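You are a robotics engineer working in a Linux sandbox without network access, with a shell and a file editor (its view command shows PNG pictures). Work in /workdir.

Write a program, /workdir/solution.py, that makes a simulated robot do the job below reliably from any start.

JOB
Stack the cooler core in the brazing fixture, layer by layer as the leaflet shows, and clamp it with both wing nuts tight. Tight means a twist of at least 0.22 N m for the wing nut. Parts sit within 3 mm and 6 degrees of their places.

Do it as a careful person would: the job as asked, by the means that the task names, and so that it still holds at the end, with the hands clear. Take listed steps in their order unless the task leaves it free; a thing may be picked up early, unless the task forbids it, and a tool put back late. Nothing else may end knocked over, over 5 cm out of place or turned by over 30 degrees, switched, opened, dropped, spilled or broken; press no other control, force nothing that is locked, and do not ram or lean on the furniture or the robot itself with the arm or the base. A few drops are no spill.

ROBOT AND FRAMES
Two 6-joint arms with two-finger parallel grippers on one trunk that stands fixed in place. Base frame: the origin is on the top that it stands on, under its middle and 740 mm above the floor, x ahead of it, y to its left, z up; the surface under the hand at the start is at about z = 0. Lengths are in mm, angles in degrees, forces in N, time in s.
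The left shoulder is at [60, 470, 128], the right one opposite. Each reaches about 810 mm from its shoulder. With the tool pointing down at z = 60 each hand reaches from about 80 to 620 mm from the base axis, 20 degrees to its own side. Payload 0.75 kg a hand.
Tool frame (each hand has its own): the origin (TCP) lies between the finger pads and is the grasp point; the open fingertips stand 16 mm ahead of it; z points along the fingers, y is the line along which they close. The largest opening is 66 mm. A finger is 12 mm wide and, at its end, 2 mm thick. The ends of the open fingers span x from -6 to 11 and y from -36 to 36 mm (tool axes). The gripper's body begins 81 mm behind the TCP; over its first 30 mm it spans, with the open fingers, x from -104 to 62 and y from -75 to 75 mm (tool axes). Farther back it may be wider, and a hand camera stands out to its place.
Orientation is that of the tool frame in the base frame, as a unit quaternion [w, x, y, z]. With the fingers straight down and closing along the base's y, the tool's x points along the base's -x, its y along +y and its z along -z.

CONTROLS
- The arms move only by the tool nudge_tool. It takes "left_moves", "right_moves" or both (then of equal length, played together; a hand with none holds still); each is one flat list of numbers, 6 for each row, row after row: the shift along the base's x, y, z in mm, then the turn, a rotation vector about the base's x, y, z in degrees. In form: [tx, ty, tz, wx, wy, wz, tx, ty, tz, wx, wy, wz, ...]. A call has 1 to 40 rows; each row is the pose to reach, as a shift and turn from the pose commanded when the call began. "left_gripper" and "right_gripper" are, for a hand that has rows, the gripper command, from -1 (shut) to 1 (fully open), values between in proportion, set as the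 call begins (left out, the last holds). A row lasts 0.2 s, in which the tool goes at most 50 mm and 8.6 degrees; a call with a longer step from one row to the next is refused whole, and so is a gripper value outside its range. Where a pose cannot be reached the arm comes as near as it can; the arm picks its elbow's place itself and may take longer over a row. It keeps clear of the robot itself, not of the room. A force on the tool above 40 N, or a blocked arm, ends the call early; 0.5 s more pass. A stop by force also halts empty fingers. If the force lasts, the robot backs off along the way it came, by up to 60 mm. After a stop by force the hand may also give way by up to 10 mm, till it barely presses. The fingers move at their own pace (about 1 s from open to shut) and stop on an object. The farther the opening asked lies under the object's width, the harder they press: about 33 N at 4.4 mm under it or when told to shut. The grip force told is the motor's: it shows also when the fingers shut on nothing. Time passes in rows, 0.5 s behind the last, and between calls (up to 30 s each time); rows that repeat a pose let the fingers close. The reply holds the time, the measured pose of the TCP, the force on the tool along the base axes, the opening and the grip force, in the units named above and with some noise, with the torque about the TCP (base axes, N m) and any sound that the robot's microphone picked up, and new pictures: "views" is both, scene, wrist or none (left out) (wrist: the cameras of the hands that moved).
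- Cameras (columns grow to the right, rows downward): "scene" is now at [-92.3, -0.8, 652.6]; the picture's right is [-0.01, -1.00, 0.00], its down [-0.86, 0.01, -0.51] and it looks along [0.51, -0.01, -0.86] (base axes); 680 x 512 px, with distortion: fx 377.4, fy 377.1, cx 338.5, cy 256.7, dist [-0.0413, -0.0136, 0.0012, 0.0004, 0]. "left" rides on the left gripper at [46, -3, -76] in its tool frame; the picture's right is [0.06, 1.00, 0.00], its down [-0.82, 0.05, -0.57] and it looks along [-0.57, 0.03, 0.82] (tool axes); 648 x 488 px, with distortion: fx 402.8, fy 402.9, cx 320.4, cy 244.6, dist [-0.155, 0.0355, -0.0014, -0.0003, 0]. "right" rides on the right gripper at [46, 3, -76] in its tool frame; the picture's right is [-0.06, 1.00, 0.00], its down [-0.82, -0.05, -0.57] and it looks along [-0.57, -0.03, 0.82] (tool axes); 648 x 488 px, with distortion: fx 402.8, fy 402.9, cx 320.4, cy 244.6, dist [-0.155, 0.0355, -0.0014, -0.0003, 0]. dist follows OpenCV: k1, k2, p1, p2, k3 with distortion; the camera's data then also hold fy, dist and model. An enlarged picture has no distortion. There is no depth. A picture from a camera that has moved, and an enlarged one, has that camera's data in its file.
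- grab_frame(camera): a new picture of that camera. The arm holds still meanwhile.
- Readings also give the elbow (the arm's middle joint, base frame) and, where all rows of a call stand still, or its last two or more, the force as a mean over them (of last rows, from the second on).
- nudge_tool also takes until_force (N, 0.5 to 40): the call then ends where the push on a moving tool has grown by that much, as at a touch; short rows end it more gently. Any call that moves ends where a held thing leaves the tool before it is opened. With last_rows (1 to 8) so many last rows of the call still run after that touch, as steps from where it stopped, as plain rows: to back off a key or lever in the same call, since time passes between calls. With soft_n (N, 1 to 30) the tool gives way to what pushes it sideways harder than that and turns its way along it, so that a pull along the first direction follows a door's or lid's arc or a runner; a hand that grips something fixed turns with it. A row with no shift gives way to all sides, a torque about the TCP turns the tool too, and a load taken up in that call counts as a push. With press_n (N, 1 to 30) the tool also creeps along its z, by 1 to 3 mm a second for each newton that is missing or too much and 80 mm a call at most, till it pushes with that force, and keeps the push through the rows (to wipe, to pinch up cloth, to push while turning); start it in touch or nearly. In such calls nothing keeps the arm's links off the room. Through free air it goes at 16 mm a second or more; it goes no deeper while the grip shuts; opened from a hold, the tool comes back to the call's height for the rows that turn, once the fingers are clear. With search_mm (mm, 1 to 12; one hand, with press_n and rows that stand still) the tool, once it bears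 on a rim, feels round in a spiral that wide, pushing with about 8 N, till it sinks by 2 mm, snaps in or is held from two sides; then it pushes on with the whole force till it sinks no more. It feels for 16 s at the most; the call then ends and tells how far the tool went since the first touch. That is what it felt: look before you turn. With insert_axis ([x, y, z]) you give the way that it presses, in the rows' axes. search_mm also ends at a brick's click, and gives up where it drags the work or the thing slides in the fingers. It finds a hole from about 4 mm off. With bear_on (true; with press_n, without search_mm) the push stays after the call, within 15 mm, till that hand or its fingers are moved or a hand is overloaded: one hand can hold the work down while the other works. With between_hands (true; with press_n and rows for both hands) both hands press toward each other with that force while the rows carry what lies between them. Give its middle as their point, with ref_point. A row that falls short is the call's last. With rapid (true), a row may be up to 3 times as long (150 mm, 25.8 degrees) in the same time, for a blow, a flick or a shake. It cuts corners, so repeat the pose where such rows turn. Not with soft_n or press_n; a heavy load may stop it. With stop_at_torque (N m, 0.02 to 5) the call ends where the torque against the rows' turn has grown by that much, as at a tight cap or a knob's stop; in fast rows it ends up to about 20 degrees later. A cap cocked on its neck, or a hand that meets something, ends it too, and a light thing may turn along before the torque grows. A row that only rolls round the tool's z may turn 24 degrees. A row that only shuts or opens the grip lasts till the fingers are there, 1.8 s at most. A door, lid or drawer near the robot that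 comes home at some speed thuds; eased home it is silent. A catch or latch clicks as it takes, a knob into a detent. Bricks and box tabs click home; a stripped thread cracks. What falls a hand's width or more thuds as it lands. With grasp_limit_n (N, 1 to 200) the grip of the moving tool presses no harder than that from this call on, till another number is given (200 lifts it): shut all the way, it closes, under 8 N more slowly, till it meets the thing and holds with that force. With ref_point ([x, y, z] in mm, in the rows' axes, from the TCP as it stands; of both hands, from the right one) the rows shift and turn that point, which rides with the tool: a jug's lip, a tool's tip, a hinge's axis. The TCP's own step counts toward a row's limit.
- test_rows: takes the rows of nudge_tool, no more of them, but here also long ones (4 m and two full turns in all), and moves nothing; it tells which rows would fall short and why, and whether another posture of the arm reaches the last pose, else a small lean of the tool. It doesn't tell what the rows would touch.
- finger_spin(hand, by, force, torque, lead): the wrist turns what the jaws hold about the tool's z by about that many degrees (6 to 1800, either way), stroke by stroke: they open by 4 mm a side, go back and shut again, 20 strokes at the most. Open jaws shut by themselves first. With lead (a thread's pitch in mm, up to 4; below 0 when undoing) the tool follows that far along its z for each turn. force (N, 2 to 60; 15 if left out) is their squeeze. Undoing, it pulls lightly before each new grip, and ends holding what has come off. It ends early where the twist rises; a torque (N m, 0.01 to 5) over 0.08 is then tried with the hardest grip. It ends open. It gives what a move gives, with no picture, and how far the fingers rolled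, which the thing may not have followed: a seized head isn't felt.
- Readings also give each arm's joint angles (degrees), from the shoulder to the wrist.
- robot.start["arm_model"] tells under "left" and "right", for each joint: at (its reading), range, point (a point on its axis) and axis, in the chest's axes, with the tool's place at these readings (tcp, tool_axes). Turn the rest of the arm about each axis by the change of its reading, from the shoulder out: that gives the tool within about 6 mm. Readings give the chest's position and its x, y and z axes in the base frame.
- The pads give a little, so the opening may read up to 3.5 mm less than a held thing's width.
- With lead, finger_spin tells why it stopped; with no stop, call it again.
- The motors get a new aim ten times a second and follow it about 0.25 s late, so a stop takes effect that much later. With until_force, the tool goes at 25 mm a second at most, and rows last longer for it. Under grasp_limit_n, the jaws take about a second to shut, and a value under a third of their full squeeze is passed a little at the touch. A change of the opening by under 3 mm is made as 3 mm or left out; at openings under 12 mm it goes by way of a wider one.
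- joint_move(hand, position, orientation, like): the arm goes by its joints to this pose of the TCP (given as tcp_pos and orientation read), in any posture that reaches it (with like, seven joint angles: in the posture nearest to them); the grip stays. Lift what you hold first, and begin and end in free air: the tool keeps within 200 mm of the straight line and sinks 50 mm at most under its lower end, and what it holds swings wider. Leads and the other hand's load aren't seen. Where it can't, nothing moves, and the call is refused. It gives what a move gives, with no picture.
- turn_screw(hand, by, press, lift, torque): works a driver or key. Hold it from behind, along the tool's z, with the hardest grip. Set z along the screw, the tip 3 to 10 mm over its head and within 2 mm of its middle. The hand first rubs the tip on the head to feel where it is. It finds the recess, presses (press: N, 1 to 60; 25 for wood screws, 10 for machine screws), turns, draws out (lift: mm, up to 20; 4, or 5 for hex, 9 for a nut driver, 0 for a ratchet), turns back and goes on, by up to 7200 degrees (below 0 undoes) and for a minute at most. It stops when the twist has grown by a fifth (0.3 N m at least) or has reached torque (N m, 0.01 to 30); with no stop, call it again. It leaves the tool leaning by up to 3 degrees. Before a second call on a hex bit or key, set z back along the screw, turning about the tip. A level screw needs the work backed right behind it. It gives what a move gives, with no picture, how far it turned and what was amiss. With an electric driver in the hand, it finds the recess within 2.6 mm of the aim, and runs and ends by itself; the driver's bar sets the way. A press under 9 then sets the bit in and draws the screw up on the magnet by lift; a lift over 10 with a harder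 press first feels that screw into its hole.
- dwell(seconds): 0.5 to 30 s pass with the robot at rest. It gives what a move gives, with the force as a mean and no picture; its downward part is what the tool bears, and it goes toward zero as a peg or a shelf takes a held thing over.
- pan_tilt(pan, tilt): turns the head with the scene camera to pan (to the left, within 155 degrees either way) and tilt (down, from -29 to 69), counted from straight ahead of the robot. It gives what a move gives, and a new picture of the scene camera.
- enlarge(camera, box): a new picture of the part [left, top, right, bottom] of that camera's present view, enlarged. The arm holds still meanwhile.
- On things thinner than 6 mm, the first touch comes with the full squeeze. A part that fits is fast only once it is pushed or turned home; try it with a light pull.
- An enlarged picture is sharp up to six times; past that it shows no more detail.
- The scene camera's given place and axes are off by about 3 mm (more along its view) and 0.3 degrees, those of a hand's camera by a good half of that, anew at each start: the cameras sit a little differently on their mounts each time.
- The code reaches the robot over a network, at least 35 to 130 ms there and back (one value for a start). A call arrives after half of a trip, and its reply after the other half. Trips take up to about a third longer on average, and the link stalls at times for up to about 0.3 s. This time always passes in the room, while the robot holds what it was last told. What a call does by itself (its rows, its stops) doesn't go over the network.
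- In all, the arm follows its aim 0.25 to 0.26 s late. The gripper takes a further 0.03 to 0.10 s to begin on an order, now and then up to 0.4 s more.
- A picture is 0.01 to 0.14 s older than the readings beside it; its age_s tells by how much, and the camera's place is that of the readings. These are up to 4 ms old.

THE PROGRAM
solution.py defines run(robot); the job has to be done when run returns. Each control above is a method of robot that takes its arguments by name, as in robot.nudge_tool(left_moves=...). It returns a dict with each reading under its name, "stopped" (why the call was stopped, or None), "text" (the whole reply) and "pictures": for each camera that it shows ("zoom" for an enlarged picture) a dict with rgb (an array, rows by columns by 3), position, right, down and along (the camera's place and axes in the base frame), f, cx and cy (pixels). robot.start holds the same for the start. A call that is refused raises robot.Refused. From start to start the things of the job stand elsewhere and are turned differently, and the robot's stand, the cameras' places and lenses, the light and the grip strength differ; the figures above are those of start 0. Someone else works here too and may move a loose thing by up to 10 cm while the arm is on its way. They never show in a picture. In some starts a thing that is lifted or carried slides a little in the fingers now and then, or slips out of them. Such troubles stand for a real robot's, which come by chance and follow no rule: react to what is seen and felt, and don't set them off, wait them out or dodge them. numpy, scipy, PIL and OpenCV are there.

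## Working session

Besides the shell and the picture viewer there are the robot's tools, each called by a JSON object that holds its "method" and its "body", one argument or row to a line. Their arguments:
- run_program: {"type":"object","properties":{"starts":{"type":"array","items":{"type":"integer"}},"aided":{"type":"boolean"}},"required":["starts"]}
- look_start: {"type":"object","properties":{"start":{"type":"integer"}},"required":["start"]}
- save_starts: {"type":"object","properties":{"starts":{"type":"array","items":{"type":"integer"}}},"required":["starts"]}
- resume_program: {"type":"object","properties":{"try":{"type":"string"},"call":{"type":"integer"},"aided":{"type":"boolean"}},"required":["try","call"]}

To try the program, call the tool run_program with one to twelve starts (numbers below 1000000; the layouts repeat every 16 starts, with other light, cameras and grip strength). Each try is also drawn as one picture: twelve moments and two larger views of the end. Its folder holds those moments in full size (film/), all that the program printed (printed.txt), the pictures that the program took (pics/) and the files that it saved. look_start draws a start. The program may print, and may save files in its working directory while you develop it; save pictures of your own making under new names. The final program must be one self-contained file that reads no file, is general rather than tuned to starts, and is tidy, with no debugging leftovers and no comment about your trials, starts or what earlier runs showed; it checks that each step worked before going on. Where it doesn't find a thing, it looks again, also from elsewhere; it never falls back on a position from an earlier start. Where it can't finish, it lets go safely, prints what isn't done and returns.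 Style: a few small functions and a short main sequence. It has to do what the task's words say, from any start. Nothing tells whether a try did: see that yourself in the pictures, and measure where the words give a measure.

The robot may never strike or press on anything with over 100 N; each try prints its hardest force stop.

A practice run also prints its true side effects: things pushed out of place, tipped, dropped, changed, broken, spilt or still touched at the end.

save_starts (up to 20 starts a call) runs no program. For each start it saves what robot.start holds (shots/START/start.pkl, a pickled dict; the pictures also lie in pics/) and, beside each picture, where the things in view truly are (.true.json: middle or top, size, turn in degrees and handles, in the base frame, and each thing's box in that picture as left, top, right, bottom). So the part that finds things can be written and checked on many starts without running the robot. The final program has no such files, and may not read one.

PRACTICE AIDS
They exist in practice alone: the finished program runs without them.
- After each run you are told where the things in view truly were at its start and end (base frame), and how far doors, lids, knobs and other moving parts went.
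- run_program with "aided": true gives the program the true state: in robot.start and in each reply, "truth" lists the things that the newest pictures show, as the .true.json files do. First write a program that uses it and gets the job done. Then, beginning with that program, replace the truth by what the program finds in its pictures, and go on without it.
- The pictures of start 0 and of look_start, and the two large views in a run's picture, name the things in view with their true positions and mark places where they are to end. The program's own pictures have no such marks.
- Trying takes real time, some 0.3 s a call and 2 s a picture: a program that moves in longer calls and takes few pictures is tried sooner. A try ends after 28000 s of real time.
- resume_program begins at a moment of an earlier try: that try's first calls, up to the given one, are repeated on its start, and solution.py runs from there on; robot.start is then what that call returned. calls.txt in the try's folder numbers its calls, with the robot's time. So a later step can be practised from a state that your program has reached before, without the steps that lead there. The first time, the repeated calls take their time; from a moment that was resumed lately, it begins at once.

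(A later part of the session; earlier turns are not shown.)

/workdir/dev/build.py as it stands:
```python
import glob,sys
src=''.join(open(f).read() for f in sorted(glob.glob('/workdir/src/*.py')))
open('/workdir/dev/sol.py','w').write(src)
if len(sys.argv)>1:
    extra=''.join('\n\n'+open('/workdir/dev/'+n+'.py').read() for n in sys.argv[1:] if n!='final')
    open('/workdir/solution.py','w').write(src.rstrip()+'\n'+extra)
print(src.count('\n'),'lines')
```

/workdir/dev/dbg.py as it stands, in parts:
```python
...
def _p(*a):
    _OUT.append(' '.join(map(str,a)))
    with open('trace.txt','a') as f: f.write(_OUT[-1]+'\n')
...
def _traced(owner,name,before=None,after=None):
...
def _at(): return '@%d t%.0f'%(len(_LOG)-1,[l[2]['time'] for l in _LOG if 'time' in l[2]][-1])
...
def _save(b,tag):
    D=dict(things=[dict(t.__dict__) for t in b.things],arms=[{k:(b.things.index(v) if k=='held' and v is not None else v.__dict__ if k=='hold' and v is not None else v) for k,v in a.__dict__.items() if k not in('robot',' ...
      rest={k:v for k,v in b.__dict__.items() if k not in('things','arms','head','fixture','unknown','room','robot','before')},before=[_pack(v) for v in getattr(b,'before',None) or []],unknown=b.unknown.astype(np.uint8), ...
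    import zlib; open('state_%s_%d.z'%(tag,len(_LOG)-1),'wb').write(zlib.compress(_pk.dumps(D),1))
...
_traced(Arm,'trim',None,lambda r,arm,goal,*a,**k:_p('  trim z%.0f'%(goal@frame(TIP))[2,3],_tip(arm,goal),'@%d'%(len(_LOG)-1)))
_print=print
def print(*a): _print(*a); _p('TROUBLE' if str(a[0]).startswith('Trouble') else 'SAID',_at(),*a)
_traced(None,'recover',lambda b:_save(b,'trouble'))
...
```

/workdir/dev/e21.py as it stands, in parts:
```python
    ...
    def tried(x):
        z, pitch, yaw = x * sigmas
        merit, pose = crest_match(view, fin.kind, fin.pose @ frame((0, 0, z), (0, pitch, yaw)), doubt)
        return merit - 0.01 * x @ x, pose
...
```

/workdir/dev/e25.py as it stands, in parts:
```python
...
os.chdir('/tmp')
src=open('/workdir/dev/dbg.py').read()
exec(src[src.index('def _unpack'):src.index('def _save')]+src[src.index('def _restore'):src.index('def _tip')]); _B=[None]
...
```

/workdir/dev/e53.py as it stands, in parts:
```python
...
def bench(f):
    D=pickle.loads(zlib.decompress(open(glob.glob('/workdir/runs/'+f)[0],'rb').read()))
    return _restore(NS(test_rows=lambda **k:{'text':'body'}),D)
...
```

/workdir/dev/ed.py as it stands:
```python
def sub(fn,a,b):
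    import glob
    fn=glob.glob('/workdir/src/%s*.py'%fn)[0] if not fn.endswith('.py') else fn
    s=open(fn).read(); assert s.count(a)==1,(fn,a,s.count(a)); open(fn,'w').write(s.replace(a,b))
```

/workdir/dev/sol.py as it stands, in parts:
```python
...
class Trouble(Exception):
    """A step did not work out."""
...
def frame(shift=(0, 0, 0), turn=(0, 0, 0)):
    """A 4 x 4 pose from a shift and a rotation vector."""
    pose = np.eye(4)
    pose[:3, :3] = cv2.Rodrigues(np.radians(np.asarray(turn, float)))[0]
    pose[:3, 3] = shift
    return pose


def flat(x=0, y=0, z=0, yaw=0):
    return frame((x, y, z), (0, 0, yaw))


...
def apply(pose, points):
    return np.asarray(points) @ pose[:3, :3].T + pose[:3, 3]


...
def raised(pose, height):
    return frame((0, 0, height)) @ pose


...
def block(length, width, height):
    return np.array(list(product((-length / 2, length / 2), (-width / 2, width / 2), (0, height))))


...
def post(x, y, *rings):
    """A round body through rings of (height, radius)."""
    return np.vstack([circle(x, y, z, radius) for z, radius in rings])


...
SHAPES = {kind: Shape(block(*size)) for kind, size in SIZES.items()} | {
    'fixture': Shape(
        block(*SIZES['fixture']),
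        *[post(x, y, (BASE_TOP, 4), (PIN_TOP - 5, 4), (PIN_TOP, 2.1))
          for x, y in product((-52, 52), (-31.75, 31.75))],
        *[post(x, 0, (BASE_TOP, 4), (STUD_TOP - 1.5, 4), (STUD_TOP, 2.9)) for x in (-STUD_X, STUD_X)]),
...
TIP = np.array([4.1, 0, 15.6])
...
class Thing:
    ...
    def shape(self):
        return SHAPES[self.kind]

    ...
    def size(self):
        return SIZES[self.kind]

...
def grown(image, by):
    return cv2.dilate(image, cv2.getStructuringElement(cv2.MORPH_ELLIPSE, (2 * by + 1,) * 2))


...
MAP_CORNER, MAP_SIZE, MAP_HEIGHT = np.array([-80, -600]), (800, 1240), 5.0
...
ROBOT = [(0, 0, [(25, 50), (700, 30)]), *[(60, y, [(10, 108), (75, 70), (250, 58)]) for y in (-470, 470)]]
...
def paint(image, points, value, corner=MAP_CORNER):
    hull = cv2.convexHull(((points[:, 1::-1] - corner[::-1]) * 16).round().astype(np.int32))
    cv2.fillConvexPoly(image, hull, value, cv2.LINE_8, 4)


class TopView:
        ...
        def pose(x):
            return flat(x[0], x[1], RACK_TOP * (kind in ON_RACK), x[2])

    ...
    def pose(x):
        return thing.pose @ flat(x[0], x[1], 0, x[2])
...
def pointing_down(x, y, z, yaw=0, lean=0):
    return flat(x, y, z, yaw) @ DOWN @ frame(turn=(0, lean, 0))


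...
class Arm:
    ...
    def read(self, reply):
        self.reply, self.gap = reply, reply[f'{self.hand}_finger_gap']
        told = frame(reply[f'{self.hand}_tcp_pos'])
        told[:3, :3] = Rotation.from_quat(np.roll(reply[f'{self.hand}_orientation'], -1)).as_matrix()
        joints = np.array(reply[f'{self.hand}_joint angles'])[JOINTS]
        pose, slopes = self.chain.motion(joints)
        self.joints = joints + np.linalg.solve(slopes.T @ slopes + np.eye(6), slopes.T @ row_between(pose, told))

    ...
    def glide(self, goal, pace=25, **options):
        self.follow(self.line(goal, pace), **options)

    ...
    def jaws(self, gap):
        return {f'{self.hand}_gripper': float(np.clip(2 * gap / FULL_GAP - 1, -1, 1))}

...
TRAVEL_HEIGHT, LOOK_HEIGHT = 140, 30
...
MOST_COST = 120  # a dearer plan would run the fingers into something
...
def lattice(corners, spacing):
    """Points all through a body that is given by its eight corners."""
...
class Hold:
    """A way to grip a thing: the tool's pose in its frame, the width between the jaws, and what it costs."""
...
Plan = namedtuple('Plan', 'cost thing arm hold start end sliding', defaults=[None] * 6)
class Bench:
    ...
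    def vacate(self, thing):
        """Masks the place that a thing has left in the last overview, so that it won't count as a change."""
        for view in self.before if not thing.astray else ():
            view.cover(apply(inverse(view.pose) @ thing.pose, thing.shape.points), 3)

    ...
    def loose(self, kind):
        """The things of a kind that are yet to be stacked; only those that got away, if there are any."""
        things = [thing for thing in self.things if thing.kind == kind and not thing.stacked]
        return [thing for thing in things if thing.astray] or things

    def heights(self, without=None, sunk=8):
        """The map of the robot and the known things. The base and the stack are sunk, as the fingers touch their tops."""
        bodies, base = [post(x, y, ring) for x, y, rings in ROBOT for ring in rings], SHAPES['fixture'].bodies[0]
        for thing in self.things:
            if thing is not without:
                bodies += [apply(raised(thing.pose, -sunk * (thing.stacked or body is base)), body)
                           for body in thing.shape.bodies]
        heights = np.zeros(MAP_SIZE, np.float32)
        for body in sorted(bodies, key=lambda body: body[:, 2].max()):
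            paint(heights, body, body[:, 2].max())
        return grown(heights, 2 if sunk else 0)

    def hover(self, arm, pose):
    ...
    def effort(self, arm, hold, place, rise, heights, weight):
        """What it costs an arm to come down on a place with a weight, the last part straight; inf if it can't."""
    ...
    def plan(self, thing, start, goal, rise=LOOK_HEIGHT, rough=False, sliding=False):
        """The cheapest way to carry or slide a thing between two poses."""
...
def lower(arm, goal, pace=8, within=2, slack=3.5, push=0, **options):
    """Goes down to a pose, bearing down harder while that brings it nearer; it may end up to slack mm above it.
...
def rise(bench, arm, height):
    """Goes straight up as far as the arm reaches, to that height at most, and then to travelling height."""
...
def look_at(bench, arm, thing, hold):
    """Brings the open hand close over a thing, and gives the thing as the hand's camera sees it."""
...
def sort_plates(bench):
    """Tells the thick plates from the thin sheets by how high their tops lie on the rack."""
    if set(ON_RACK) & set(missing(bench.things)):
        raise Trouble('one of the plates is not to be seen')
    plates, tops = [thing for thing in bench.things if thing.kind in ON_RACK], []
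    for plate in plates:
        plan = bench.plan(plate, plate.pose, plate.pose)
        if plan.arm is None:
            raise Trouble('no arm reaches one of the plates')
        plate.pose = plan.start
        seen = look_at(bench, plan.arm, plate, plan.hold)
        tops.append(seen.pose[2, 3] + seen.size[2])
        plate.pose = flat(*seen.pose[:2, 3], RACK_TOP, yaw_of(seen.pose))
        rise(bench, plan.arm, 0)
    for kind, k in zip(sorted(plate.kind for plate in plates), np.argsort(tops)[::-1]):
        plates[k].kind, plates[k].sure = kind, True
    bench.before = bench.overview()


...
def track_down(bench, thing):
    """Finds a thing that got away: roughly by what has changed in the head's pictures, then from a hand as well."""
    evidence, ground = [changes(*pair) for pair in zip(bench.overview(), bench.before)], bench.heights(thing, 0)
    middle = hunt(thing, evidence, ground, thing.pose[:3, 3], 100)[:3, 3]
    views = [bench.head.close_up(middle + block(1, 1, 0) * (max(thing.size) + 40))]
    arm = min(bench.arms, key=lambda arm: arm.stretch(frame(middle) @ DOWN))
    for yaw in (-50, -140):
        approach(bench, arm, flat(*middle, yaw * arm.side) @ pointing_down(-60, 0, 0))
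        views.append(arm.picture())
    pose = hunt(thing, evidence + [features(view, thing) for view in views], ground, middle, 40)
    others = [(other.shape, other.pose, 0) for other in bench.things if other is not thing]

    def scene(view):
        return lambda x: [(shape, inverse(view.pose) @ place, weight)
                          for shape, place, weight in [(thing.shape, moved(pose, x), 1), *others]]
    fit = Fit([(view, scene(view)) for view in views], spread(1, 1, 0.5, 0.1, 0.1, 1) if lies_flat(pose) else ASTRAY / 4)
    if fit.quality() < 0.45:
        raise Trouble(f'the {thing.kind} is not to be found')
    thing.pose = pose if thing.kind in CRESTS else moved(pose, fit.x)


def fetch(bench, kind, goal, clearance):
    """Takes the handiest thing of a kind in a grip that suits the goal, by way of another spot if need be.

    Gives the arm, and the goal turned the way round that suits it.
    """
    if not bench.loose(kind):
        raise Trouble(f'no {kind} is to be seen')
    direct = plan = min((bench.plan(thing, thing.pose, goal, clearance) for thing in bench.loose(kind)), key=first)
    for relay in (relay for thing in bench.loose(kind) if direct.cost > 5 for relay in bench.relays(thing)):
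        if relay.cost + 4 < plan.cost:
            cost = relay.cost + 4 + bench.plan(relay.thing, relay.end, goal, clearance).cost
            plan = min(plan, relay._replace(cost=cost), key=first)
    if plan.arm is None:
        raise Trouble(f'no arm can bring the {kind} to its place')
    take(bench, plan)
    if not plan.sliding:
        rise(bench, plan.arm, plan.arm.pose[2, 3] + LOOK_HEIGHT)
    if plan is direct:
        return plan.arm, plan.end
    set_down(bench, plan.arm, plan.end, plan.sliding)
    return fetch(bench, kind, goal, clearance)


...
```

```bash
cd /workdir; cat src/40_survey.py; cat dev/e53.py dev/r.py; ls runs | tail -20
```

```text
# ---------------------------------------------------------------- the table as the head camera sees it

MAP_CORNER, MAP_SIZE, MAP_HEIGHT = np.array([-80, -600]), (800, 1240), 5.0
WANTED = {'fixture': 1, 'graphite block': 1, 'thick plate': 2, 'thin sheet': 2, 'wide fin': 2, 'pressure bar': 1,
          'narrow fin': 1, 'long bar': 2, 'short bar': 4, 'wing nut': 2}
SMALL = {'short bar', 'wing nut'}
ROBOT = [(0, 0, [(25, 50), (700, 30)]), *[(60, y, [(10, 108), (75, 70), (250, 58)]) for y in (-470, 470)]]


def cells(points):
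    """Indices into a map, which has one cell to the square mm."""
    indices = np.clip(points[..., :2] - MAP_CORNER + 0.5, 0, np.subtract(MAP_SIZE, 1)).astype(int)
    return indices[..., 0], indices[..., 1]


def paint(image, points, value, corner=MAP_CORNER):
    hull = cv2.convexHull(((points[:, 1::-1] - corner[::-1]) * 16).round().astype(np.int32))
    cv2.fillConvexPoly(image, hull, value, cv2.LINE_8, 4)


class TopView:
    """A camera's pictures laid flat on the table, with where they differ from its bare top."""

    def __init__(self, views):
        self.views, self.eye = views, views[0].pose[:3, 3]
        layers = np.array([self.laid_flat(view) for view in views])
        best = np.take_along_axis(layers, layers[..., 3:].argmax(0)[None], 0)[0]
        seen, self.light = best[..., 3] > 0, best[..., :3].mean(2)
        tint = cv2.GaussianBlur(best[..., :3] / (3 * self.light[..., None] + 3), (0, 0), 0.7)
        bare = np.median(tint[seen], axis=0)
        for _ in range(2):
            plain = seen & (np.abs(tint - bare).sum(2) < 0.05)
            bare = self.smooth(tint * plain[..., None]) / self.smooth(plain)[..., None]
        self.filled = np.where(seen, np.clip((np.abs(tint - bare).sum(2) - 0.035) / 0.04, 0, 1), 1).astype(np.float32)
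        self.redder = (tint - bare) @ (1, 0, -1)
        self.light /= self.smooth(self.light * plain) / self.smooth(plain)
        wide = cv2.distanceTransform((self.filled > 0.3).astype(np.uint8), cv2.DIST_L2, 5) > 66
        bulky = cv2.distanceTransform(1 - wide.astype(np.uint8), cv2.DIST_L2, 5) < 70
        self.filled[bulky] *= 0.4
        self.unknown = self.filled.copy()

    @staticmethod
    def laid_flat(view):
        """A view's colours at each place of the map, and how far inside the picture the place lies."""
        places = np.dstack([*np.indices(MAP_SIZE), np.zeros(MAP_SIZE)]) + (*MAP_CORNER, MAP_HEIGHT)
        pixels = view.pixels(apply(inverse(view.pose), places))
        return np.dstack([view.colours(pixels), np.float32(view.margin(pixels) * view.sees(pixels))])

    @staticmethod
    def smooth(image):
        small = cv2.resize(image.astype(np.float32), None, fx=0.05, fy=0.05, interpolation=cv2.INTER_AREA)
        return cv2.resize(cv2.GaussianBlur(small, (0, 0), 3), MAP_SIZE[::-1]) + 1e-6

    def silhouette(self, kind, pose):
        """A thing's image in the map: the window that it lies in, and the masks of all of it and of its top."""
        def image(points):
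            rays = apply(pose, points) - self.eye
            return self.eye + rays * (MAP_HEIGHT - self.eye[2]) / rays[:, 2:]
        points = image(SHAPES[kind].points)
        low, high = np.array(cells(points.min(0) - 10)), np.array(cells(points.max(0) + 10)) + 1
        whole, top = np.zeros((2, *(high - low)), np.uint8)
        for body in SHAPES[kind].bodies:
            paint(whole, image(body), 1, MAP_CORNER + low)
            paint(top, image(body[body[:, 2] > 0.4 * body[:, 2].max()]), 1, MAP_CORNER + low)
        return np.s_[low[0]:high[0], low[1]:high[1]], whole, top

    def likeness(self, kind, pose, filled=None):
        """Near 1 where a thing of that kind fills its image and has bare table round it."""
        window, whole, top = self.silhouette(kind, pose)
        filled = (self.unknown if filled is None else filled)[window]
        inside = min(cv2.mean(filled, part)[0] for part in (top, top & grown(1 - top, 4)))
        return inside - cv2.mean(filled, grown(whole, 6) - grown(whole, 1))[0]

    def merit(self, kind, pose):
        """The likeness, less fines for a wrong tone: all is greyer than the table, graphite darker, plates lighter."""
        window, _, top = self.silhouette(kind, pose)
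        lighter, redder = np.median(self.light[window][top > 0]) - 0.95, np.median(self.redder[window][top > 0])
        wrong = lighter if kind == 'graphite block' else -lighter if kind in ON_RACK else 0
        return self.likeness(kind, pose) - np.clip(wrong, 0, 0.3) - np.clip(10 * redder, 0, 0.5)

    def explain(self, thing):
        window, whole, _ = self.silhouette(thing.kind, thing.pose)
        self.unknown[window][grown(whole, 3) > 0] = 0

    def proposals(self, kind):
        """The places (x, y, yaw) where a box of that kind's size fits best."""
        length, width = np.array(SIZES[kind][:2]) // 4 * 2 + 1
        small = cv2.resize(self.unknown, None, fx=0.5, fy=0.5, interpolation=cv2.INTER_AREA)
        found, rise = [], (RACK_TOP * (kind in ON_RACK) + SIZES[kind][2] / 2 - MAP_HEIGHT) / self.eye[2]
        for yaw in range(0, 180, 5):
            turn = cv2.getRotationMatrix2D(np.divide(small.shape[::-1], 2), -yaw, 1)
            turn[:, 2] += 370 - np.divide(small.shape[::-1], 2)
            turned = cv2.warpAffine(small, turn, (740, 740), borderValue=1)
            box, near, far = (cv2.boxFilter(turned, -1, (int(width + rim), int(length + rim)), normalize=False)
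                              for rim in (0, 2, 10))
            merit = box / (length * width) - (far - near) / (8 * (length + width + 12))
            for i, j in np.argwhere((merit > 0.3) & (merit == cv2.dilate(merit, np.ones((9, 9))))):
                place = 2 * (cv2.invertAffineTransform(turn) @ (j, i, 1))[::-1] + MAP_CORNER + 0.5
                found.append((merit[i, j], *(place + (self.eye[:2] - place) * rise), yaw))
        best = []
        for _, *place in sorted(found, reverse=True):
            inside = np.abs(place[:2] - MAP_CORNER - np.divide(MAP_SIZE, 2)) < np.divide(MAP_SIZE, 2) - 30
            if len(best) < 20 and inside.all() and all(np.hypot(*np.subtract(place, other)[:2]) > 25 for other in best):
                best.append(place)
        return best

    def settle(self, kind, place):
        """The pose near a place at which a thing of that kind fits its image best."""
        def pose(x):
            return flat(x[0], x[1], RACK_TOP * (kind in ON_RACK), x[2])

        def unlike(x):
            return -self.likeness(kind, pose(x), self.filled)
        if kind == 'wing nut':
            place = min((np.add(place, (*shift, turn)) for shift in product((-6, 0, 6), repeat=2)
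                         for turn in range(0, 180, 20)), key=unlike)
        simplex = np.vstack([np.zeros(3), np.diag([4, 4, 300 / max(SIZES[kind])])]) + place
        options = {'initial_simplex': simplex, 'xatol': 0.3, 'fatol': 0.01}
        return pose(minimize(unlike, place, method='Nelder-Mead', options=options).x)

    def tallest_unknown(self):
        """For each place, how tall something unexplained may stand there and still fit the picture."""
        there = cv2.morphologyEx((self.unknown > 0.3).astype(np.uint8), cv2.MORPH_OPEN, np.ones((7, 7)))
        solid, heights = there, there * np.float32(15)
        for height in range(15, 200, 10):
            scale = (self.eye[2] - MAP_HEIGHT) / (self.eye[2] - height)
            stretch = np.c_[np.eye(2) * scale, (self.eye[:2] - MAP_CORNER)[::-1] * (1 - scale)]
            solid = solid & cv2.warpAffine(there, stretch, MAP_SIZE[::-1], borderValue=1,
                                           flags=cv2.INTER_NEAREST | cv2.WARP_INVERSE_MAP)
            heights += solid * np.float32(10)
        heights[:45 - MAP_CORNER[0]] = 0
        for x, y, rings in ROBOT:
            paint(heights, circle(x, y, 0, rings[0][1] + 15), 0)
        return heights


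def missing(things):
    """The kinds of which there are too few, each as often as it lacks."""
    return [kind for kind, count in WANTED.items() for _ in range(count - sum(t.kind == kind for t in things))]


def take_stock(top, things):
    """Adds those things to a list that it lacks and that show in a top view, the big ones first."""
    for thing in things:
        top.explain(thing)
    for group in (SIZES.keys() - SMALL, SMALL, SMALL):
        found = [Thing(kind, top.settle(kind, place))
                 for kind in sorted(group & set(missing(things))) for place in top.proposals(kind)]
        while found := [t for t in found if t.kind in missing(things) and top.merit(t.kind, t.pose) > 0.45]:
            best = max(found, key=lambda t: top.merit(t.kind, t.pose))
            found.remove(best)
            if top.merit(best.kind, best.pose) + sharpen(top.views, best) > 1.25:
                things.append(best)
                top.explain(best)
    return things


def head_shots(views, things, poses):
    """The views that show one of the things, each with its scene; poses(x) gives the map's and the things'."""
    def scene(view):
        def items(x):
            world, places = poses(x)
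            back = inverse(view.pose) @ world
            return [(thing.shape, back @ place, 1) for thing, place in zip(things, places)]
        return items
    middles = np.array([thing.pose[:3, 3] for thing in things])
    return [(view, scene(view)) for view in views
            if view.margin(view.pixels(apply(inverse(view.pose), middles))).max() > -40]


def sharpen(views, thing):
    """Shifts and turns a thing on its support till its edges fit; gives the share of them that was found."""
    def pose(x):
        return thing.pose @ flat(x[0], x[1], 0, x[2])
    shots = head_shots(views, [thing], lambda x: (np.eye(4), [pose(x)]))
    if not shots:
        return 0
    fit = Fit(shots, spread(2, 2, 3), reaches=(3, 2, 2))
    thing.pose = pose(fit.x)
    return fit.quality()


class Head:
    """The scene camera. It keeps one aim, so that all its pictures share one error."""

    TILES = [(left, top, left + 240, top + 181) for top in (108, 282) for left in (10, 220, 430)]

    def __init__(self, robot):
        self.robot, self.correction = robot, np.eye(4)
        self.whole = View(robot.pan_tilt(pan=0, tilt=58)['pictures']['scene'])

    def enlarged(self, box):
        view = View(self.robot.enlarge(camera='scene', box=[int(edge) for edge in box])['pictures']['zoom'])
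        view.pose = self.correction @ view.pose
        return view

    def picture(self):
        view = View(self.robot.grab_frame(camera='scene')['pictures']['scene'])
        view.pose = self.correction @ view.pose
        return view

    def tiles(self):
        return [self.enlarged(box) for box in self.TILES]

    def close_up(self, points):
        pixels = self.whole.pixels(apply(inverse(self.correction @ self.whole.pose), points))
        half = self.whole.size * max((np.ptp(pixels, axis=0) / self.whole.size).max() + 0.02, 1 / 6) / 2
        middle = np.clip((pixels.min(0) + pixels.max(0)) / 2, half, self.whole.size - half)
        return self.enlarged([*(middle - half), *(middle + half)])

    def level(self, views, things):
        """Corrects the camera's height and lean, and the views', so that the big things have their known sizes."""
        things = [thing for thing in things if 'fin' not in thing.kind and thing.size[0] > 100]
        eye = views[0].pose[:3, 3]

        def poses(x):
            error = frame(eye) @ frame((0, 0, x[0]), (x[1], x[2], 0)) @ frame(-eye)
            places = []
            for thing, (dx, dy, dz, turn) in zip(things, x[3:].reshape(-1, 4)):
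                seen, ray = apply(error, thing.pose[:3, 3]), error[:3, :3] @ (thing.pose[:3, 3] - eye)
                middle = seen + ray * (thing.pose[2, 3] + dz - seen[2]) / ray[2]
                places.append(flat(*(middle + (dx, dy, 0)), yaw_of(thing.pose) + turn))
            return inverse(error), places
        prior = spread(6, 0.4, 0.4, *[(2, 2, 3 if thing.kind in ON_RACK else 0.1, 2) for thing in things])
        self.correction = inverse(poses(Fit(head_shots(views, things, poses), prior).x)[0])
        for view in views:
            view.pose = self.correction @ view.pose
from e34 import *
from e34 import _unpack
from types import SimpleNamespace as NS
exec('def _restore'+open('dbg.py').read().split('def _restore')[1].split('def _tip')[0]); _B=[0]
def bench(f):
    D=pickle.loads(zlib.decompress(open(glob.glob('/workdir/runs/'+f)[0],'rb').read()))
    return _restore(NS(test_rows=lambda **k:{'text':'body'}),D)
if __name__=='__main__':
  for f in('048_start252/state_nut_786.z','035_start218/state_nut_830.z'):
    b=bench(f); nut=b.loose('wing nut')[0]; H=b.heights(without=nut); t=time.time()
    for a in b.arms: a.asked={}; a.gap=66
    P=sorted(((h.cost+b.effort(a,h,nut.pose,30,H,0),a,h) for h,a in product(lying_holds(nut),b.arms)),key=first)
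    print(f,time.time()-t,nut.pose[:3,3],nut.pose[:3,2],nut.pose[:3,1])
    for c,a,h in P[:4]: T=nut.pose@h.pose; print(' %.1f %.1f'%(c,h.cost),a.hand,apply(T,TIP),T[:3,2],'lean %.0f'%np.degrees(np.arctan2(T[2,0],-T[2,2])))
    for (c,_,h),a in product([P[0],[p for p in P if (nut.pose@p[2].pose)[:3,1]@(nut.pose@P[0][2].pose)[:3,1]<0][0]],b.arms):
        tool=h.pose; lean=np.degrees(np.arctan2(tool[2,0],-tool[2,2])); tp=frame(turn=tool[:3,1]*(np.clip(lean,-52,42)-lean)); tp=raised(tp,-apply(tp,nut.shape.points)[:,2].min())
        S=[p@tp for s in (nut.home,*b.free_spots(nut)[:100:5]) for p in both_ways(s)]
        E=np.array([b.effort(a,h,s,30,H,0) for s in S]); print(a.hand,'lean %.0f tilt %.0f'%(lean,np.degrees(np.arccos(tp[2,2]))),np.sort(E)[:12], (E<8).sum(),len(E))
"""r.py RUN CALL NSTEPS [extras]: builds solution.py to go on from a saved state"""
import sys,os
run,call,n=sys.argv[1:4]
open('xr.py','w').write('''
def _exp(robot):
    bench=_restore(robot,_load('%s/state_*_%s.z'))
    for a in bench.arms: a.read(robot.start)
    k=2+len(bench.stack())
    for step in list(job())[k:k+%s]:
        if not persist(bench,*step[1:]): _p('GAVE UP'); break
    persist(bench,withdraw)
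run=_wrap(_exp)
'''%(run,call,n))
os.system('python3 build.py dbg %s xr'%' '.join(sys.argv[4:]))
049_start252
049_start255
050_start252
050_start257
051_start252
051_start257
052_start264
052_start265
052_start266
052_start267
052_start268
052_start269
052_start270
052_start271
052_start272
052_start273
052_start274
052_start275
053_start269
054_start269
```

```bash
cd /workdir/dev; cp -r ../src src_052; cat ed.py; python3 - <<'E'
from ed import sub
sub('60','''    def heights(self, without=None, sunk=8):
        """The map of the robot and the known things. The base and the stack are sunk, as the fingers touch their tops."""
        bodies, base = [post(x, y, ring) for x, y, rings in ROBOT for ring in rings], SHAPES['fixture'].bodies[0]
        for thing in self.things:
            if thing is not without:
                bodies += [apply(raised(thing.pose, -sunk * (thing.stacked or body is base)), body)
                           for body in thing.shape.bodies]
        heights = np.zeros(MAP_SIZE, np.float32)
        for body in sorted(bodies, key=lambda body: body[:, 2].max()):
            paint(heights, body, body[:, 2].max())
        return grown(heights, 2 if sunk else 0)
''','''    def bodies(self, without, sunk=0):
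        """The bodies of the known things but one; those of the fixture's base and the stack may be sunk."""
        return [apply(raised(thing.pose, -sunk * (thing.stacked or body is SHAPES['fixture'].bodies[0])), body)
                for thing in self.things if thing is not without for body in thing.shape.bodies]

    def heights(self, without=None):
        """The map of what a hand keeps clear of. The base and the stack are sunk, as the fingers touch their tops."""
        return grown(relief([post(x, y, ring) for x, y, rings in ROBOT for ring in rings] + self.bodies(without, 8)), 2)
''')
sub('40','''class TopView:''','''def relief(bodies):
    """A map of how high some bodies stand."""
    heights = np.zeros(MAP_SIZE, np.float32)
    for body in sorted(bodies, key=lambda body: body[:, 2].max()):
        paint(heights, body, body[:, 2].max())
    return heights


class TopView:''')
sub('70','bench.heights(thing, 0)','relief(bench.bodies(thing))')
sub('70','''def fetch(bench''','''def drag_clear(bench, thing):
    """Draws a thing that no hand can grip to a bare place, with shut fingers on its top near the rim."""
    best, heights, bare = Plan(MOST_COST), bench.heights(without=thing), bench.bare(thing, 6)
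    for x, y in set(product(*np.outer(np.maximum(np.subtract(thing.size[:2], 16), 0), (-0.5, 0, 0.5)))) - {(0, 0)}:
        ends = (thing.pose @ flat(*np.array([x, y]) * way / np.hypot(x, y)) for way in range(60, 141, 20))
        if (end := next(filter(bare, ends), None)) is None:
            continue
        later = min(bench.plan(thing, end, end, rough=True).cost, 60)
        for arm, yaw, lean in product(bench.arms, range(0, 360, 45), (0, 25)):
            hold = Hold(thing.kind, 0, lean)
            hold.pose, hold.opening = pointing_down(x, y, thing.size[2] + lean / 11, yaw, lean) @ frame(-TIP), 0
            cost = later + hold.cost + sum(bench.effort(arm, hold, pose, LOOK_HEIGHT, heights, 0) for pose in (thing.pose, end))
            best = min(best, Plan(cost, thing, arm, hold, thing.pose, end), key=first)
    if best.arm:
        touch = look_at(bench, best.arm, thing, best.hold).pose @ best.hold.pose
        lower(best.arm, raised(touch, 4), **best.arm.jaws(0))
        best.arm.glide(raised(touch, -1), 2, push=3)
        bench.vacate(thing)
        thing.pose, thing.astray = best.end, True
        best.arm.glide(frame((best.end - best.start)[:3, 3]) @ best.arm.pose, 5, push=3)
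        rise(bench, best.arm, LOOK_HEIGHT + best.arm.pose[2, 3])


def fetch(bench''')
sub('70','''    if plan.arm is None:
        raise Trouble(f'no arm can bring the {kind} to its place')''','''    if plan.arm is None:
        drag_clear(bench, bench.loose(kind)[0])
        raise Trouble(f'no arm could bring the {kind} to its place')''')
E
grep -n "heights(" ../src/* | grep -v "without=" ; cat >> dbg.py <<'E'
E
python3 - <<'E'
s=open('/workdir/dev/dbg.py').read()
s=s.replace("_print=print\n","_traced(None,'drag_clear',lambda b,t:(_p(' drag',t.kind,t.pose[:3,3],_at()),_save(b,'drag')),lambda r,b,t:_p(' dragged',t.pose[:3,3],_at()))\n_print=print\n")
open('/workdir/dev/dbg.py','w').write(s)
E
python3 build.py dbg x9 xr
```

```text
def sub(fn,a,b):
    import glob
    fn=glob.glob('/workdir/src/%s*.py'%fn)[0] if not fn.endswith('.py') else fn
    s=open(fn).read(); assert s.count(a)==1,(fn,a,s.count(a)); open(fn,'w').write(s.replace(a,b))
../src/60_bench.py:100:        self.room = cv2.distanceTransform((np.maximum(self.unknown, self.heights()) < 100).astype(np.uint8),
1947 lines
```

{"method": "resume_program", "body": {
  "try": "052_start269",
  "call": 554,
  "aided": true
}}

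```text
start 269: the program ran to its end; ended at 1166 s after 176 calls; force stops 0; side effects: none; picture: runs/055_start269/film.png
truly, at the start (base frame, mm): thick side plate middle [491.0, -207.0, 15.0], turned -84.0 degrees; short bar middle [556.0, -165.0, 5.0], turned -180.0 degrees; short bar middle [47.0, -151.0, 5.0], turned 20.0 degrees; wide fin middle [351.0, 287.0, 5.0], turned -80.0 degrees; thin parting sheet middle [406.0, -217.0, 13.0], turned -84.0 degrees; long bar middle [501.0, -38.0, 5.0], turned 42.0 degrees; long bar middle [163.0, 214.0, 5.0], turned 0.0 degrees; narrow fin middle [458.0, 313.0, 5.0], turned 89.0 degrees; thin parting sheet middle [322.0, -226.0, 13.0], turned -84.0 degrees; short bar middle [183.0, 115.0, 5.0], turned 9.0 degrees; short bar middle [220.0, 261.0, 5.0], turned 103.0 degrees; wide fin middle [150.0, 351.0, 5.0], turned 4.0 degrees; thick side plate middle [237.0, -236.0, 15.0], turned -84.0 degrees; graphite block middle [375.0, -15.0, 5.0], turned -85.0 degrees; pressure bar middle [434.0, 174.0, 5.0], turned 177.0 degrees; wing nut middle [374.0, -386.0, 10.0], turned -146.0 degrees
truly, at the end (base frame, mm): thick side plate middle [491.0, -207.0, 15.0], turned -84.0 degrees; short bar middle [556.0, -165.0, 5.0], turned -180.0 degrees; short bar middle [261.0, -6.0, 45.0], turned 90.0 degrees; wide fin middle [260.0, 69.0, 22.0], turned 90.0 degrees; thin parting sheet middle [260.0, 71.0, 39.0], turned 90.0 degrees; long bar middle [240.0, 69.0, 33.0], turned 90.0 degrees; thin parting sheet middle [261.0, 71.0, 28.0], turned 90.0 degrees; short bar middle [261.0, 145.0, 22.0], turned -90.0 degrees; short bar middle [261.0, -6.0, 22.0], turned 91.0 degrees; wide fin middle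 [261.0, 69.0, 45.0], turned 90.0 degrees; thick side plate middle [260.0, 70.0, 15.0], turned 90.0 degrees; graphite block middle [375.0, -15.0, 5.0], turned -85.0 degrees; pressure bar middle [434.0, 174.0, 5.0], turned 177.0 degrees; wing nut middle [374.0, -386.0, 10.0], turned -146.0 degrees; wing nut middle [456.0, -356.0, 10.0], turned -82.0 degrees; short threaded boss middle [245.0, 540.0, 12.0], turned 0.0 degrees
Trouble: no arm could bring the wide fin to its place.
calls 177 real 281 s
```

```bash
cd /workdir; cut -c1-170 runs/055_start269/trace.txt | head -70
```

```text
survey @13 t875 missing ['wide fin']
  hunt wide fin [ 83.3 365.3   5. ] ypr [-175.3    0.     0. ] @45 t954
  hunt wide fin [ 80.2 361.    8.1] ypr [ 5.1 -0.7  1.3] @52 t972
  fit 1 @52 track_down q 0.81/331 s 0.81 x [-0.1  0.8 -0.3  0.  -0.   0.2]
  tracked wide fin [ 80.2 361.    8.1] ypr [ 5.1 -0.7  1.3] @52 t972
== wide fin @52 t972
 drag wide fin [ 80.2 361.1   3.1] @95 t972
  fit 2 @112 take_bearings q 0.00/0 s 0.00 x [0. 0. 0. 0. 0. 0.]
  lower z42 [ 1.   0.7 -2.1  0.5 -0.  -0.2] @113
  fin 3 @114 look_at/hand wide fin True [ 3.4  2.3 -0.   0.   0.   0.5]
  top 13.2
  lower z16 [-1.9 -2.3  1.4 -0.6  0.4  0.8] @115
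 dragged [-49.3 308.1   0.6] @122 t1055
TROUBLE @122 t1055 Trouble: no arm could bring the wide fin to its place.
  hunt wide fin [-26.1 319.6  17. ] ypr [7. 0. 0.] @127 t1064
  hunt wide fin [-25.2 323.7   5.3] ypr [ 7.4 -0.3  0.7] @134 t1083
  fit 4 @134 track_down q 0.85/316 s 0.79 x [-0.3 -0.7  0.  -0.   0.  -0.1]
  tracked wide fin [-25.2 323.7   5.3] ypr [ 7.4 -0.3  0.7] @134 t1083
survey @145 t1107 missing []
== wide fin @145 t1107
 take left wide fin [-25.2 323.8   0.3] yaw -173 hold [0.  0.  1.5] lean 0 cost 0.0  to [264.3  77.1  43.7] @148 t1110
  fit 5 @152 take_bearings q 0.00/0 s 0.00 x [0. 0. 0. 0. 0. 0.]
  lower z32 [-1.  -1.7  0.5 -0.2 -0.  -0. ] @153
  fin 6 @154 look_at/hand wide fin True [-1.5  1.2  0.  -0.   0.  -0.5]
  top 10.3
  lower z2 [-0.5 -0.6  0.5 -0.2  0.2  0.3] @156
  trim z2 [-0.5 -0.6 -0.  -0.2  0.2  0.3] @156
 took gap 53.3 force 9.9 @157 t1130
  trim z100 [-0.2  0.   0.4 -0.1  0.   0.1] @163
  fin 7 @164 check_aim/head wide fin True [ 0.  -0.4 -0.  -0.  -0.   0.5]
  trim z100 [-0.2 -0.   0.4 -0.1  0.   0.1] @164
  lower z44 [ 0.6  0.1 -1.5  0.1 -0.   0.1] @165
  lower z43 [ 0.7  2.9 -1.   0.4  0.1 -0. ] @166
  fin 8 @176 stack_part/head wide fin True [0.  0.4 0.  0.  0.  0. ]
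```

```bash
cd /workdir/dev; python3 - <<'E'
from ed import sub
sub('60','''        outline = lattice(block(*thing.size), (10, 10, 99))
''','''        taken[:-MAP_CORNER[0]] = 1  # behind the head
        outline = lattice(block(*thing.size), (10, 10, 99))
''')
E
python3 build.py dbg x9 xr
```

```text
1948 lines
```

{"method": "resume_program", "body": {
  "try": "052_start269",
  "call": 554,
  "aided": true
}}

```text
start 269: the program ran to its end; ended at 1280 s after 389 calls; force stops 0; side effects: none; picture: runs/056_start269/film.png
truly, at the start (base frame, mm): thick side plate middle [491.0, -207.0, 15.0], turned -84.0 degrees; short bar middle [556.0, -165.0, 5.0], turned -180.0 degrees; short bar middle [47.0, -151.0, 5.0], turned 20.0 degrees; wide fin middle [351.0, 287.0, 5.0], turned -80.0 degrees; thin parting sheet middle [406.0, -217.0, 13.0], turned -84.0 degrees; long bar middle [501.0, -38.0, 5.0], turned 42.0 degrees; long bar middle [163.0, 214.0, 5.0], turned 0.0 degrees; narrow fin middle [458.0, 313.0, 5.0], turned 89.0 degrees; thin parting sheet middle [322.0, -226.0, 13.0], turned -84.0 degrees; short bar middle [183.0, 115.0, 5.0], turned 9.0 degrees; short bar middle [220.0, 261.0, 5.0], turned 103.0 degrees; wide fin middle [150.0, 351.0, 5.0], turned 4.0 degrees; thick side plate middle [237.0, -236.0, 15.0], turned -84.0 degrees; graphite block middle [375.0, -15.0, 5.0], turned -85.0 degrees; pressure bar middle [434.0, 174.0, 5.0], turned 177.0 degrees; wing nut middle [374.0, -386.0, 10.0], turned -146.0 degrees
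truly, at the end (base frame, mm): thick side plate middle [491.0, -207.0, 15.0], turned -84.0 degrees; short bar middle [556.0, -165.0, 5.0], turned -180.0 degrees; short bar middle [261.0, -6.0, 45.0], turned 90.0 degrees; wide fin middle [260.0, 69.0, 22.0], turned 90.0 degrees; thin parting sheet middle [260.0, 71.0, 39.0], turned 90.0 degrees; long bar middle [240.0, 69.0, 33.0], turned 90.0 degrees; thin parting sheet middle [261.0, 71.0, 28.0], turned 90.0 degrees; short bar middle [261.0, 145.0, 22.0], turned -90.0 degrees; short bar middle [261.0, -6.0, 22.0], turned 91.0 degrees; wide fin middle [260.0, 69.0, 45.0], turned -90.0 degrees; thick side plate middle [260.0, 70.0, 15.0], turned 90.0 degrees; graphite block middle [375.0, -15.0, 5.0], turned -85.0 degrees; pressure bar middle [434.0, 174.0, 5.0], turned 177.0 degrees; wing nut middle [374.0, -386.0, 10.0], turned -146.0 degrees; wing nut middle [456.0, -356.0, 10.0], turned -82.0 degrees; short threaded boss middle [245.0, 540.0, 12.0], turned 0.0 degrees
Trouble: the left arm was stopped: it fell short.
Trouble: no arm could bring the wide fin to its place.
calls 390 real 417 s
```

```bash
cd /workdir; cut -c1-170 runs/056_start269/trace.txt | head -50
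```

```text
survey @13 t875 missing ['wide fin']
  hunt wide fin [ 83.6 365.8   5. ] ypr [3.2 0.  0. ] @45 t954
  hunt wide fin [ 80.5 361.7   7. ] ypr [-175.2    0.7   -1. ] @52 t972
  fit 1 @52 track_down q 0.88/334 s 0.82 x [ 0.2 -0.8 -0.6  0.  -0.   0.4]
  tracked wide fin [ 80.5 361.7   7. ] ypr [-175.2    0.7   -1. ] @52 t972
== wide fin @52 t972
 drag wide fin [ 80.6 361.8   2. ] @92 t972
  fit 2 @103 take_bearings q 0.93/261 s 0.91 x [-0.3 -0.3  0.3  0.1 -0.1 -0. ]
  lower z42 [ 0.  -0.5  0.4  0.1 -0.   0. ] @104
  fin 3 @105 look_at/hand wide fin True [-2.2 -1.9  0.   0.   0.   1. ]
  top 12.1
  lower z16 [-0.2 -0.3  0.8 -0.2  0.   0.1] @106
  @107 nudge_tool stopped: None left hand out of reach, approached as far as the arm can: row 4 (row 4: the arm would meet the robot's body; short by 4.0 mm and 0.0 degre
TROUBLE @107 t1037 Trouble: the left arm was stopped: it fell short.
  hunt wide fin [ 83.5 365.9   5.1] ypr [3.3 0.  0. ] @116 t1051
  hunt wide fin [ 83.7 363.1   5.4] ypr [7. 0. 0.] @123 t1069
  fit 4 @123 track_down q 0.94/309 s 0.89 x [-0.8  0.2 -0.2  0.   0.  -1.3]
  tracked wide fin [ 83.7 363.1   5.4] ypr [7. 0. 0.] @123 t1069
survey @134 t1093 missing []
== wide fin @134 t1093
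 drag wide fin [ 83.7 363.1   0.4] @165 t1099
  fit 5 @295 take_bearings q 0.92/580 s 0.91 x [-0.  -0.4  0.2  0.1 -0.   0. ]
  lower z40 [ 0.5 -0.6  0.  -0.1 -0.  -0.1] @296
  fin 6 @297 look_at/hand wide fin True [-6.4  0.9  0.   0.   0.  -1.5]
  lower z40 [ 0.5 -0.4  0.3 -0.2  0.2  0.1] @298
  fin 7 @299 look_at/hand wide fin True [4.9 0.  0.  0.  0.  0.5]
  lower z40 [ 0.3 -0.2  0.6 -0.1  0.1  0.1] @300
  fin 8 @301 look_at/hand wide fin True [ 0.4 -0.   0.   0.   0.  -0.5]
  top 10.4
  lower z14 [ 0.2 -0.5  0.  -0.3 -0.  -0. ] @302
 dragged [182.2 345.4   0.4] @308 t1174
TROUBLE @308 t1174 Trouble: no arm could bring the wide fin to its place.
  hunt wide fin [175.8 336.9  17. ] ypr [-174.8    0.     0. ] @313 t1181
  hunt wide fin [180.7 343.6   5. ] ypr [-173.9    0.     0. ] @319 t1198
  fit 9 @319 track_down q 0.95/336 s 0.93 x [ 0.  -0.9 -0.1 -0.   0.  -0.5]
  tracked wide fin [180.7 343.6   5. ] ypr [-173.9    0.     0. ] @319 t1198
survey @330 t1222 missing []
== wide fin @330 t1222
 take left wide fin [180.7 343.6   0. ] yaw 6 hold [10.   0.   2.4] lean 10 cost 1.7  to [264.3  77.1  43.7] @361 t1226
  fit 10 @363 take_bearings q 0.98/23 s 0.90 x [ 0.2  0.   0.2 -0.   0.1  0. ]
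  lower z32 [ 0.3  0.1  0.9  0.2  0.1 -0.1] @364
  fin 11 @365 look_at/hand wide fin True [-1.1  1.5  0.   0.   0.  -0.5]
  top 10.0
  lower z2 [ 0.7 -0.8  0.2 -0.1 -0.  -0.2] @367
  trim z3 [-0.8  0.5  0.3  0.2  0.4 -0.1] @368
 took gap 53.3 force 9.3 @369 t1242
  trim z101 [ 0.   0.1  0.5 -0.2 -0.2  0. ] @376
  fin 12 @377 check_aim/head wide fin True [-0.4 -1.1  0.   0.  -0.   0.5]
  trim z101 [ 0.   0.4  0.5 -0.2 -0.2  0. ] @377
  lower z45 [-0.3 -0.4 -0.2  0.   0.1  0.1] @378
```

```bash
cd /workdir/dev; python3 - <<'E'
from ed import sub
sub('70','''    if best.arm:
        touch =''','''    if best.arm:
        best.arm.tried.append(best.start @ best.hold.pose)
        touch =''')
E
cat x0.py; echo ---; cat x9.py; python3 build.py dbg x0
```

```text
run=_wrap(run)
---
TRIES=4
run=_wrap(run)
1949 lines
```

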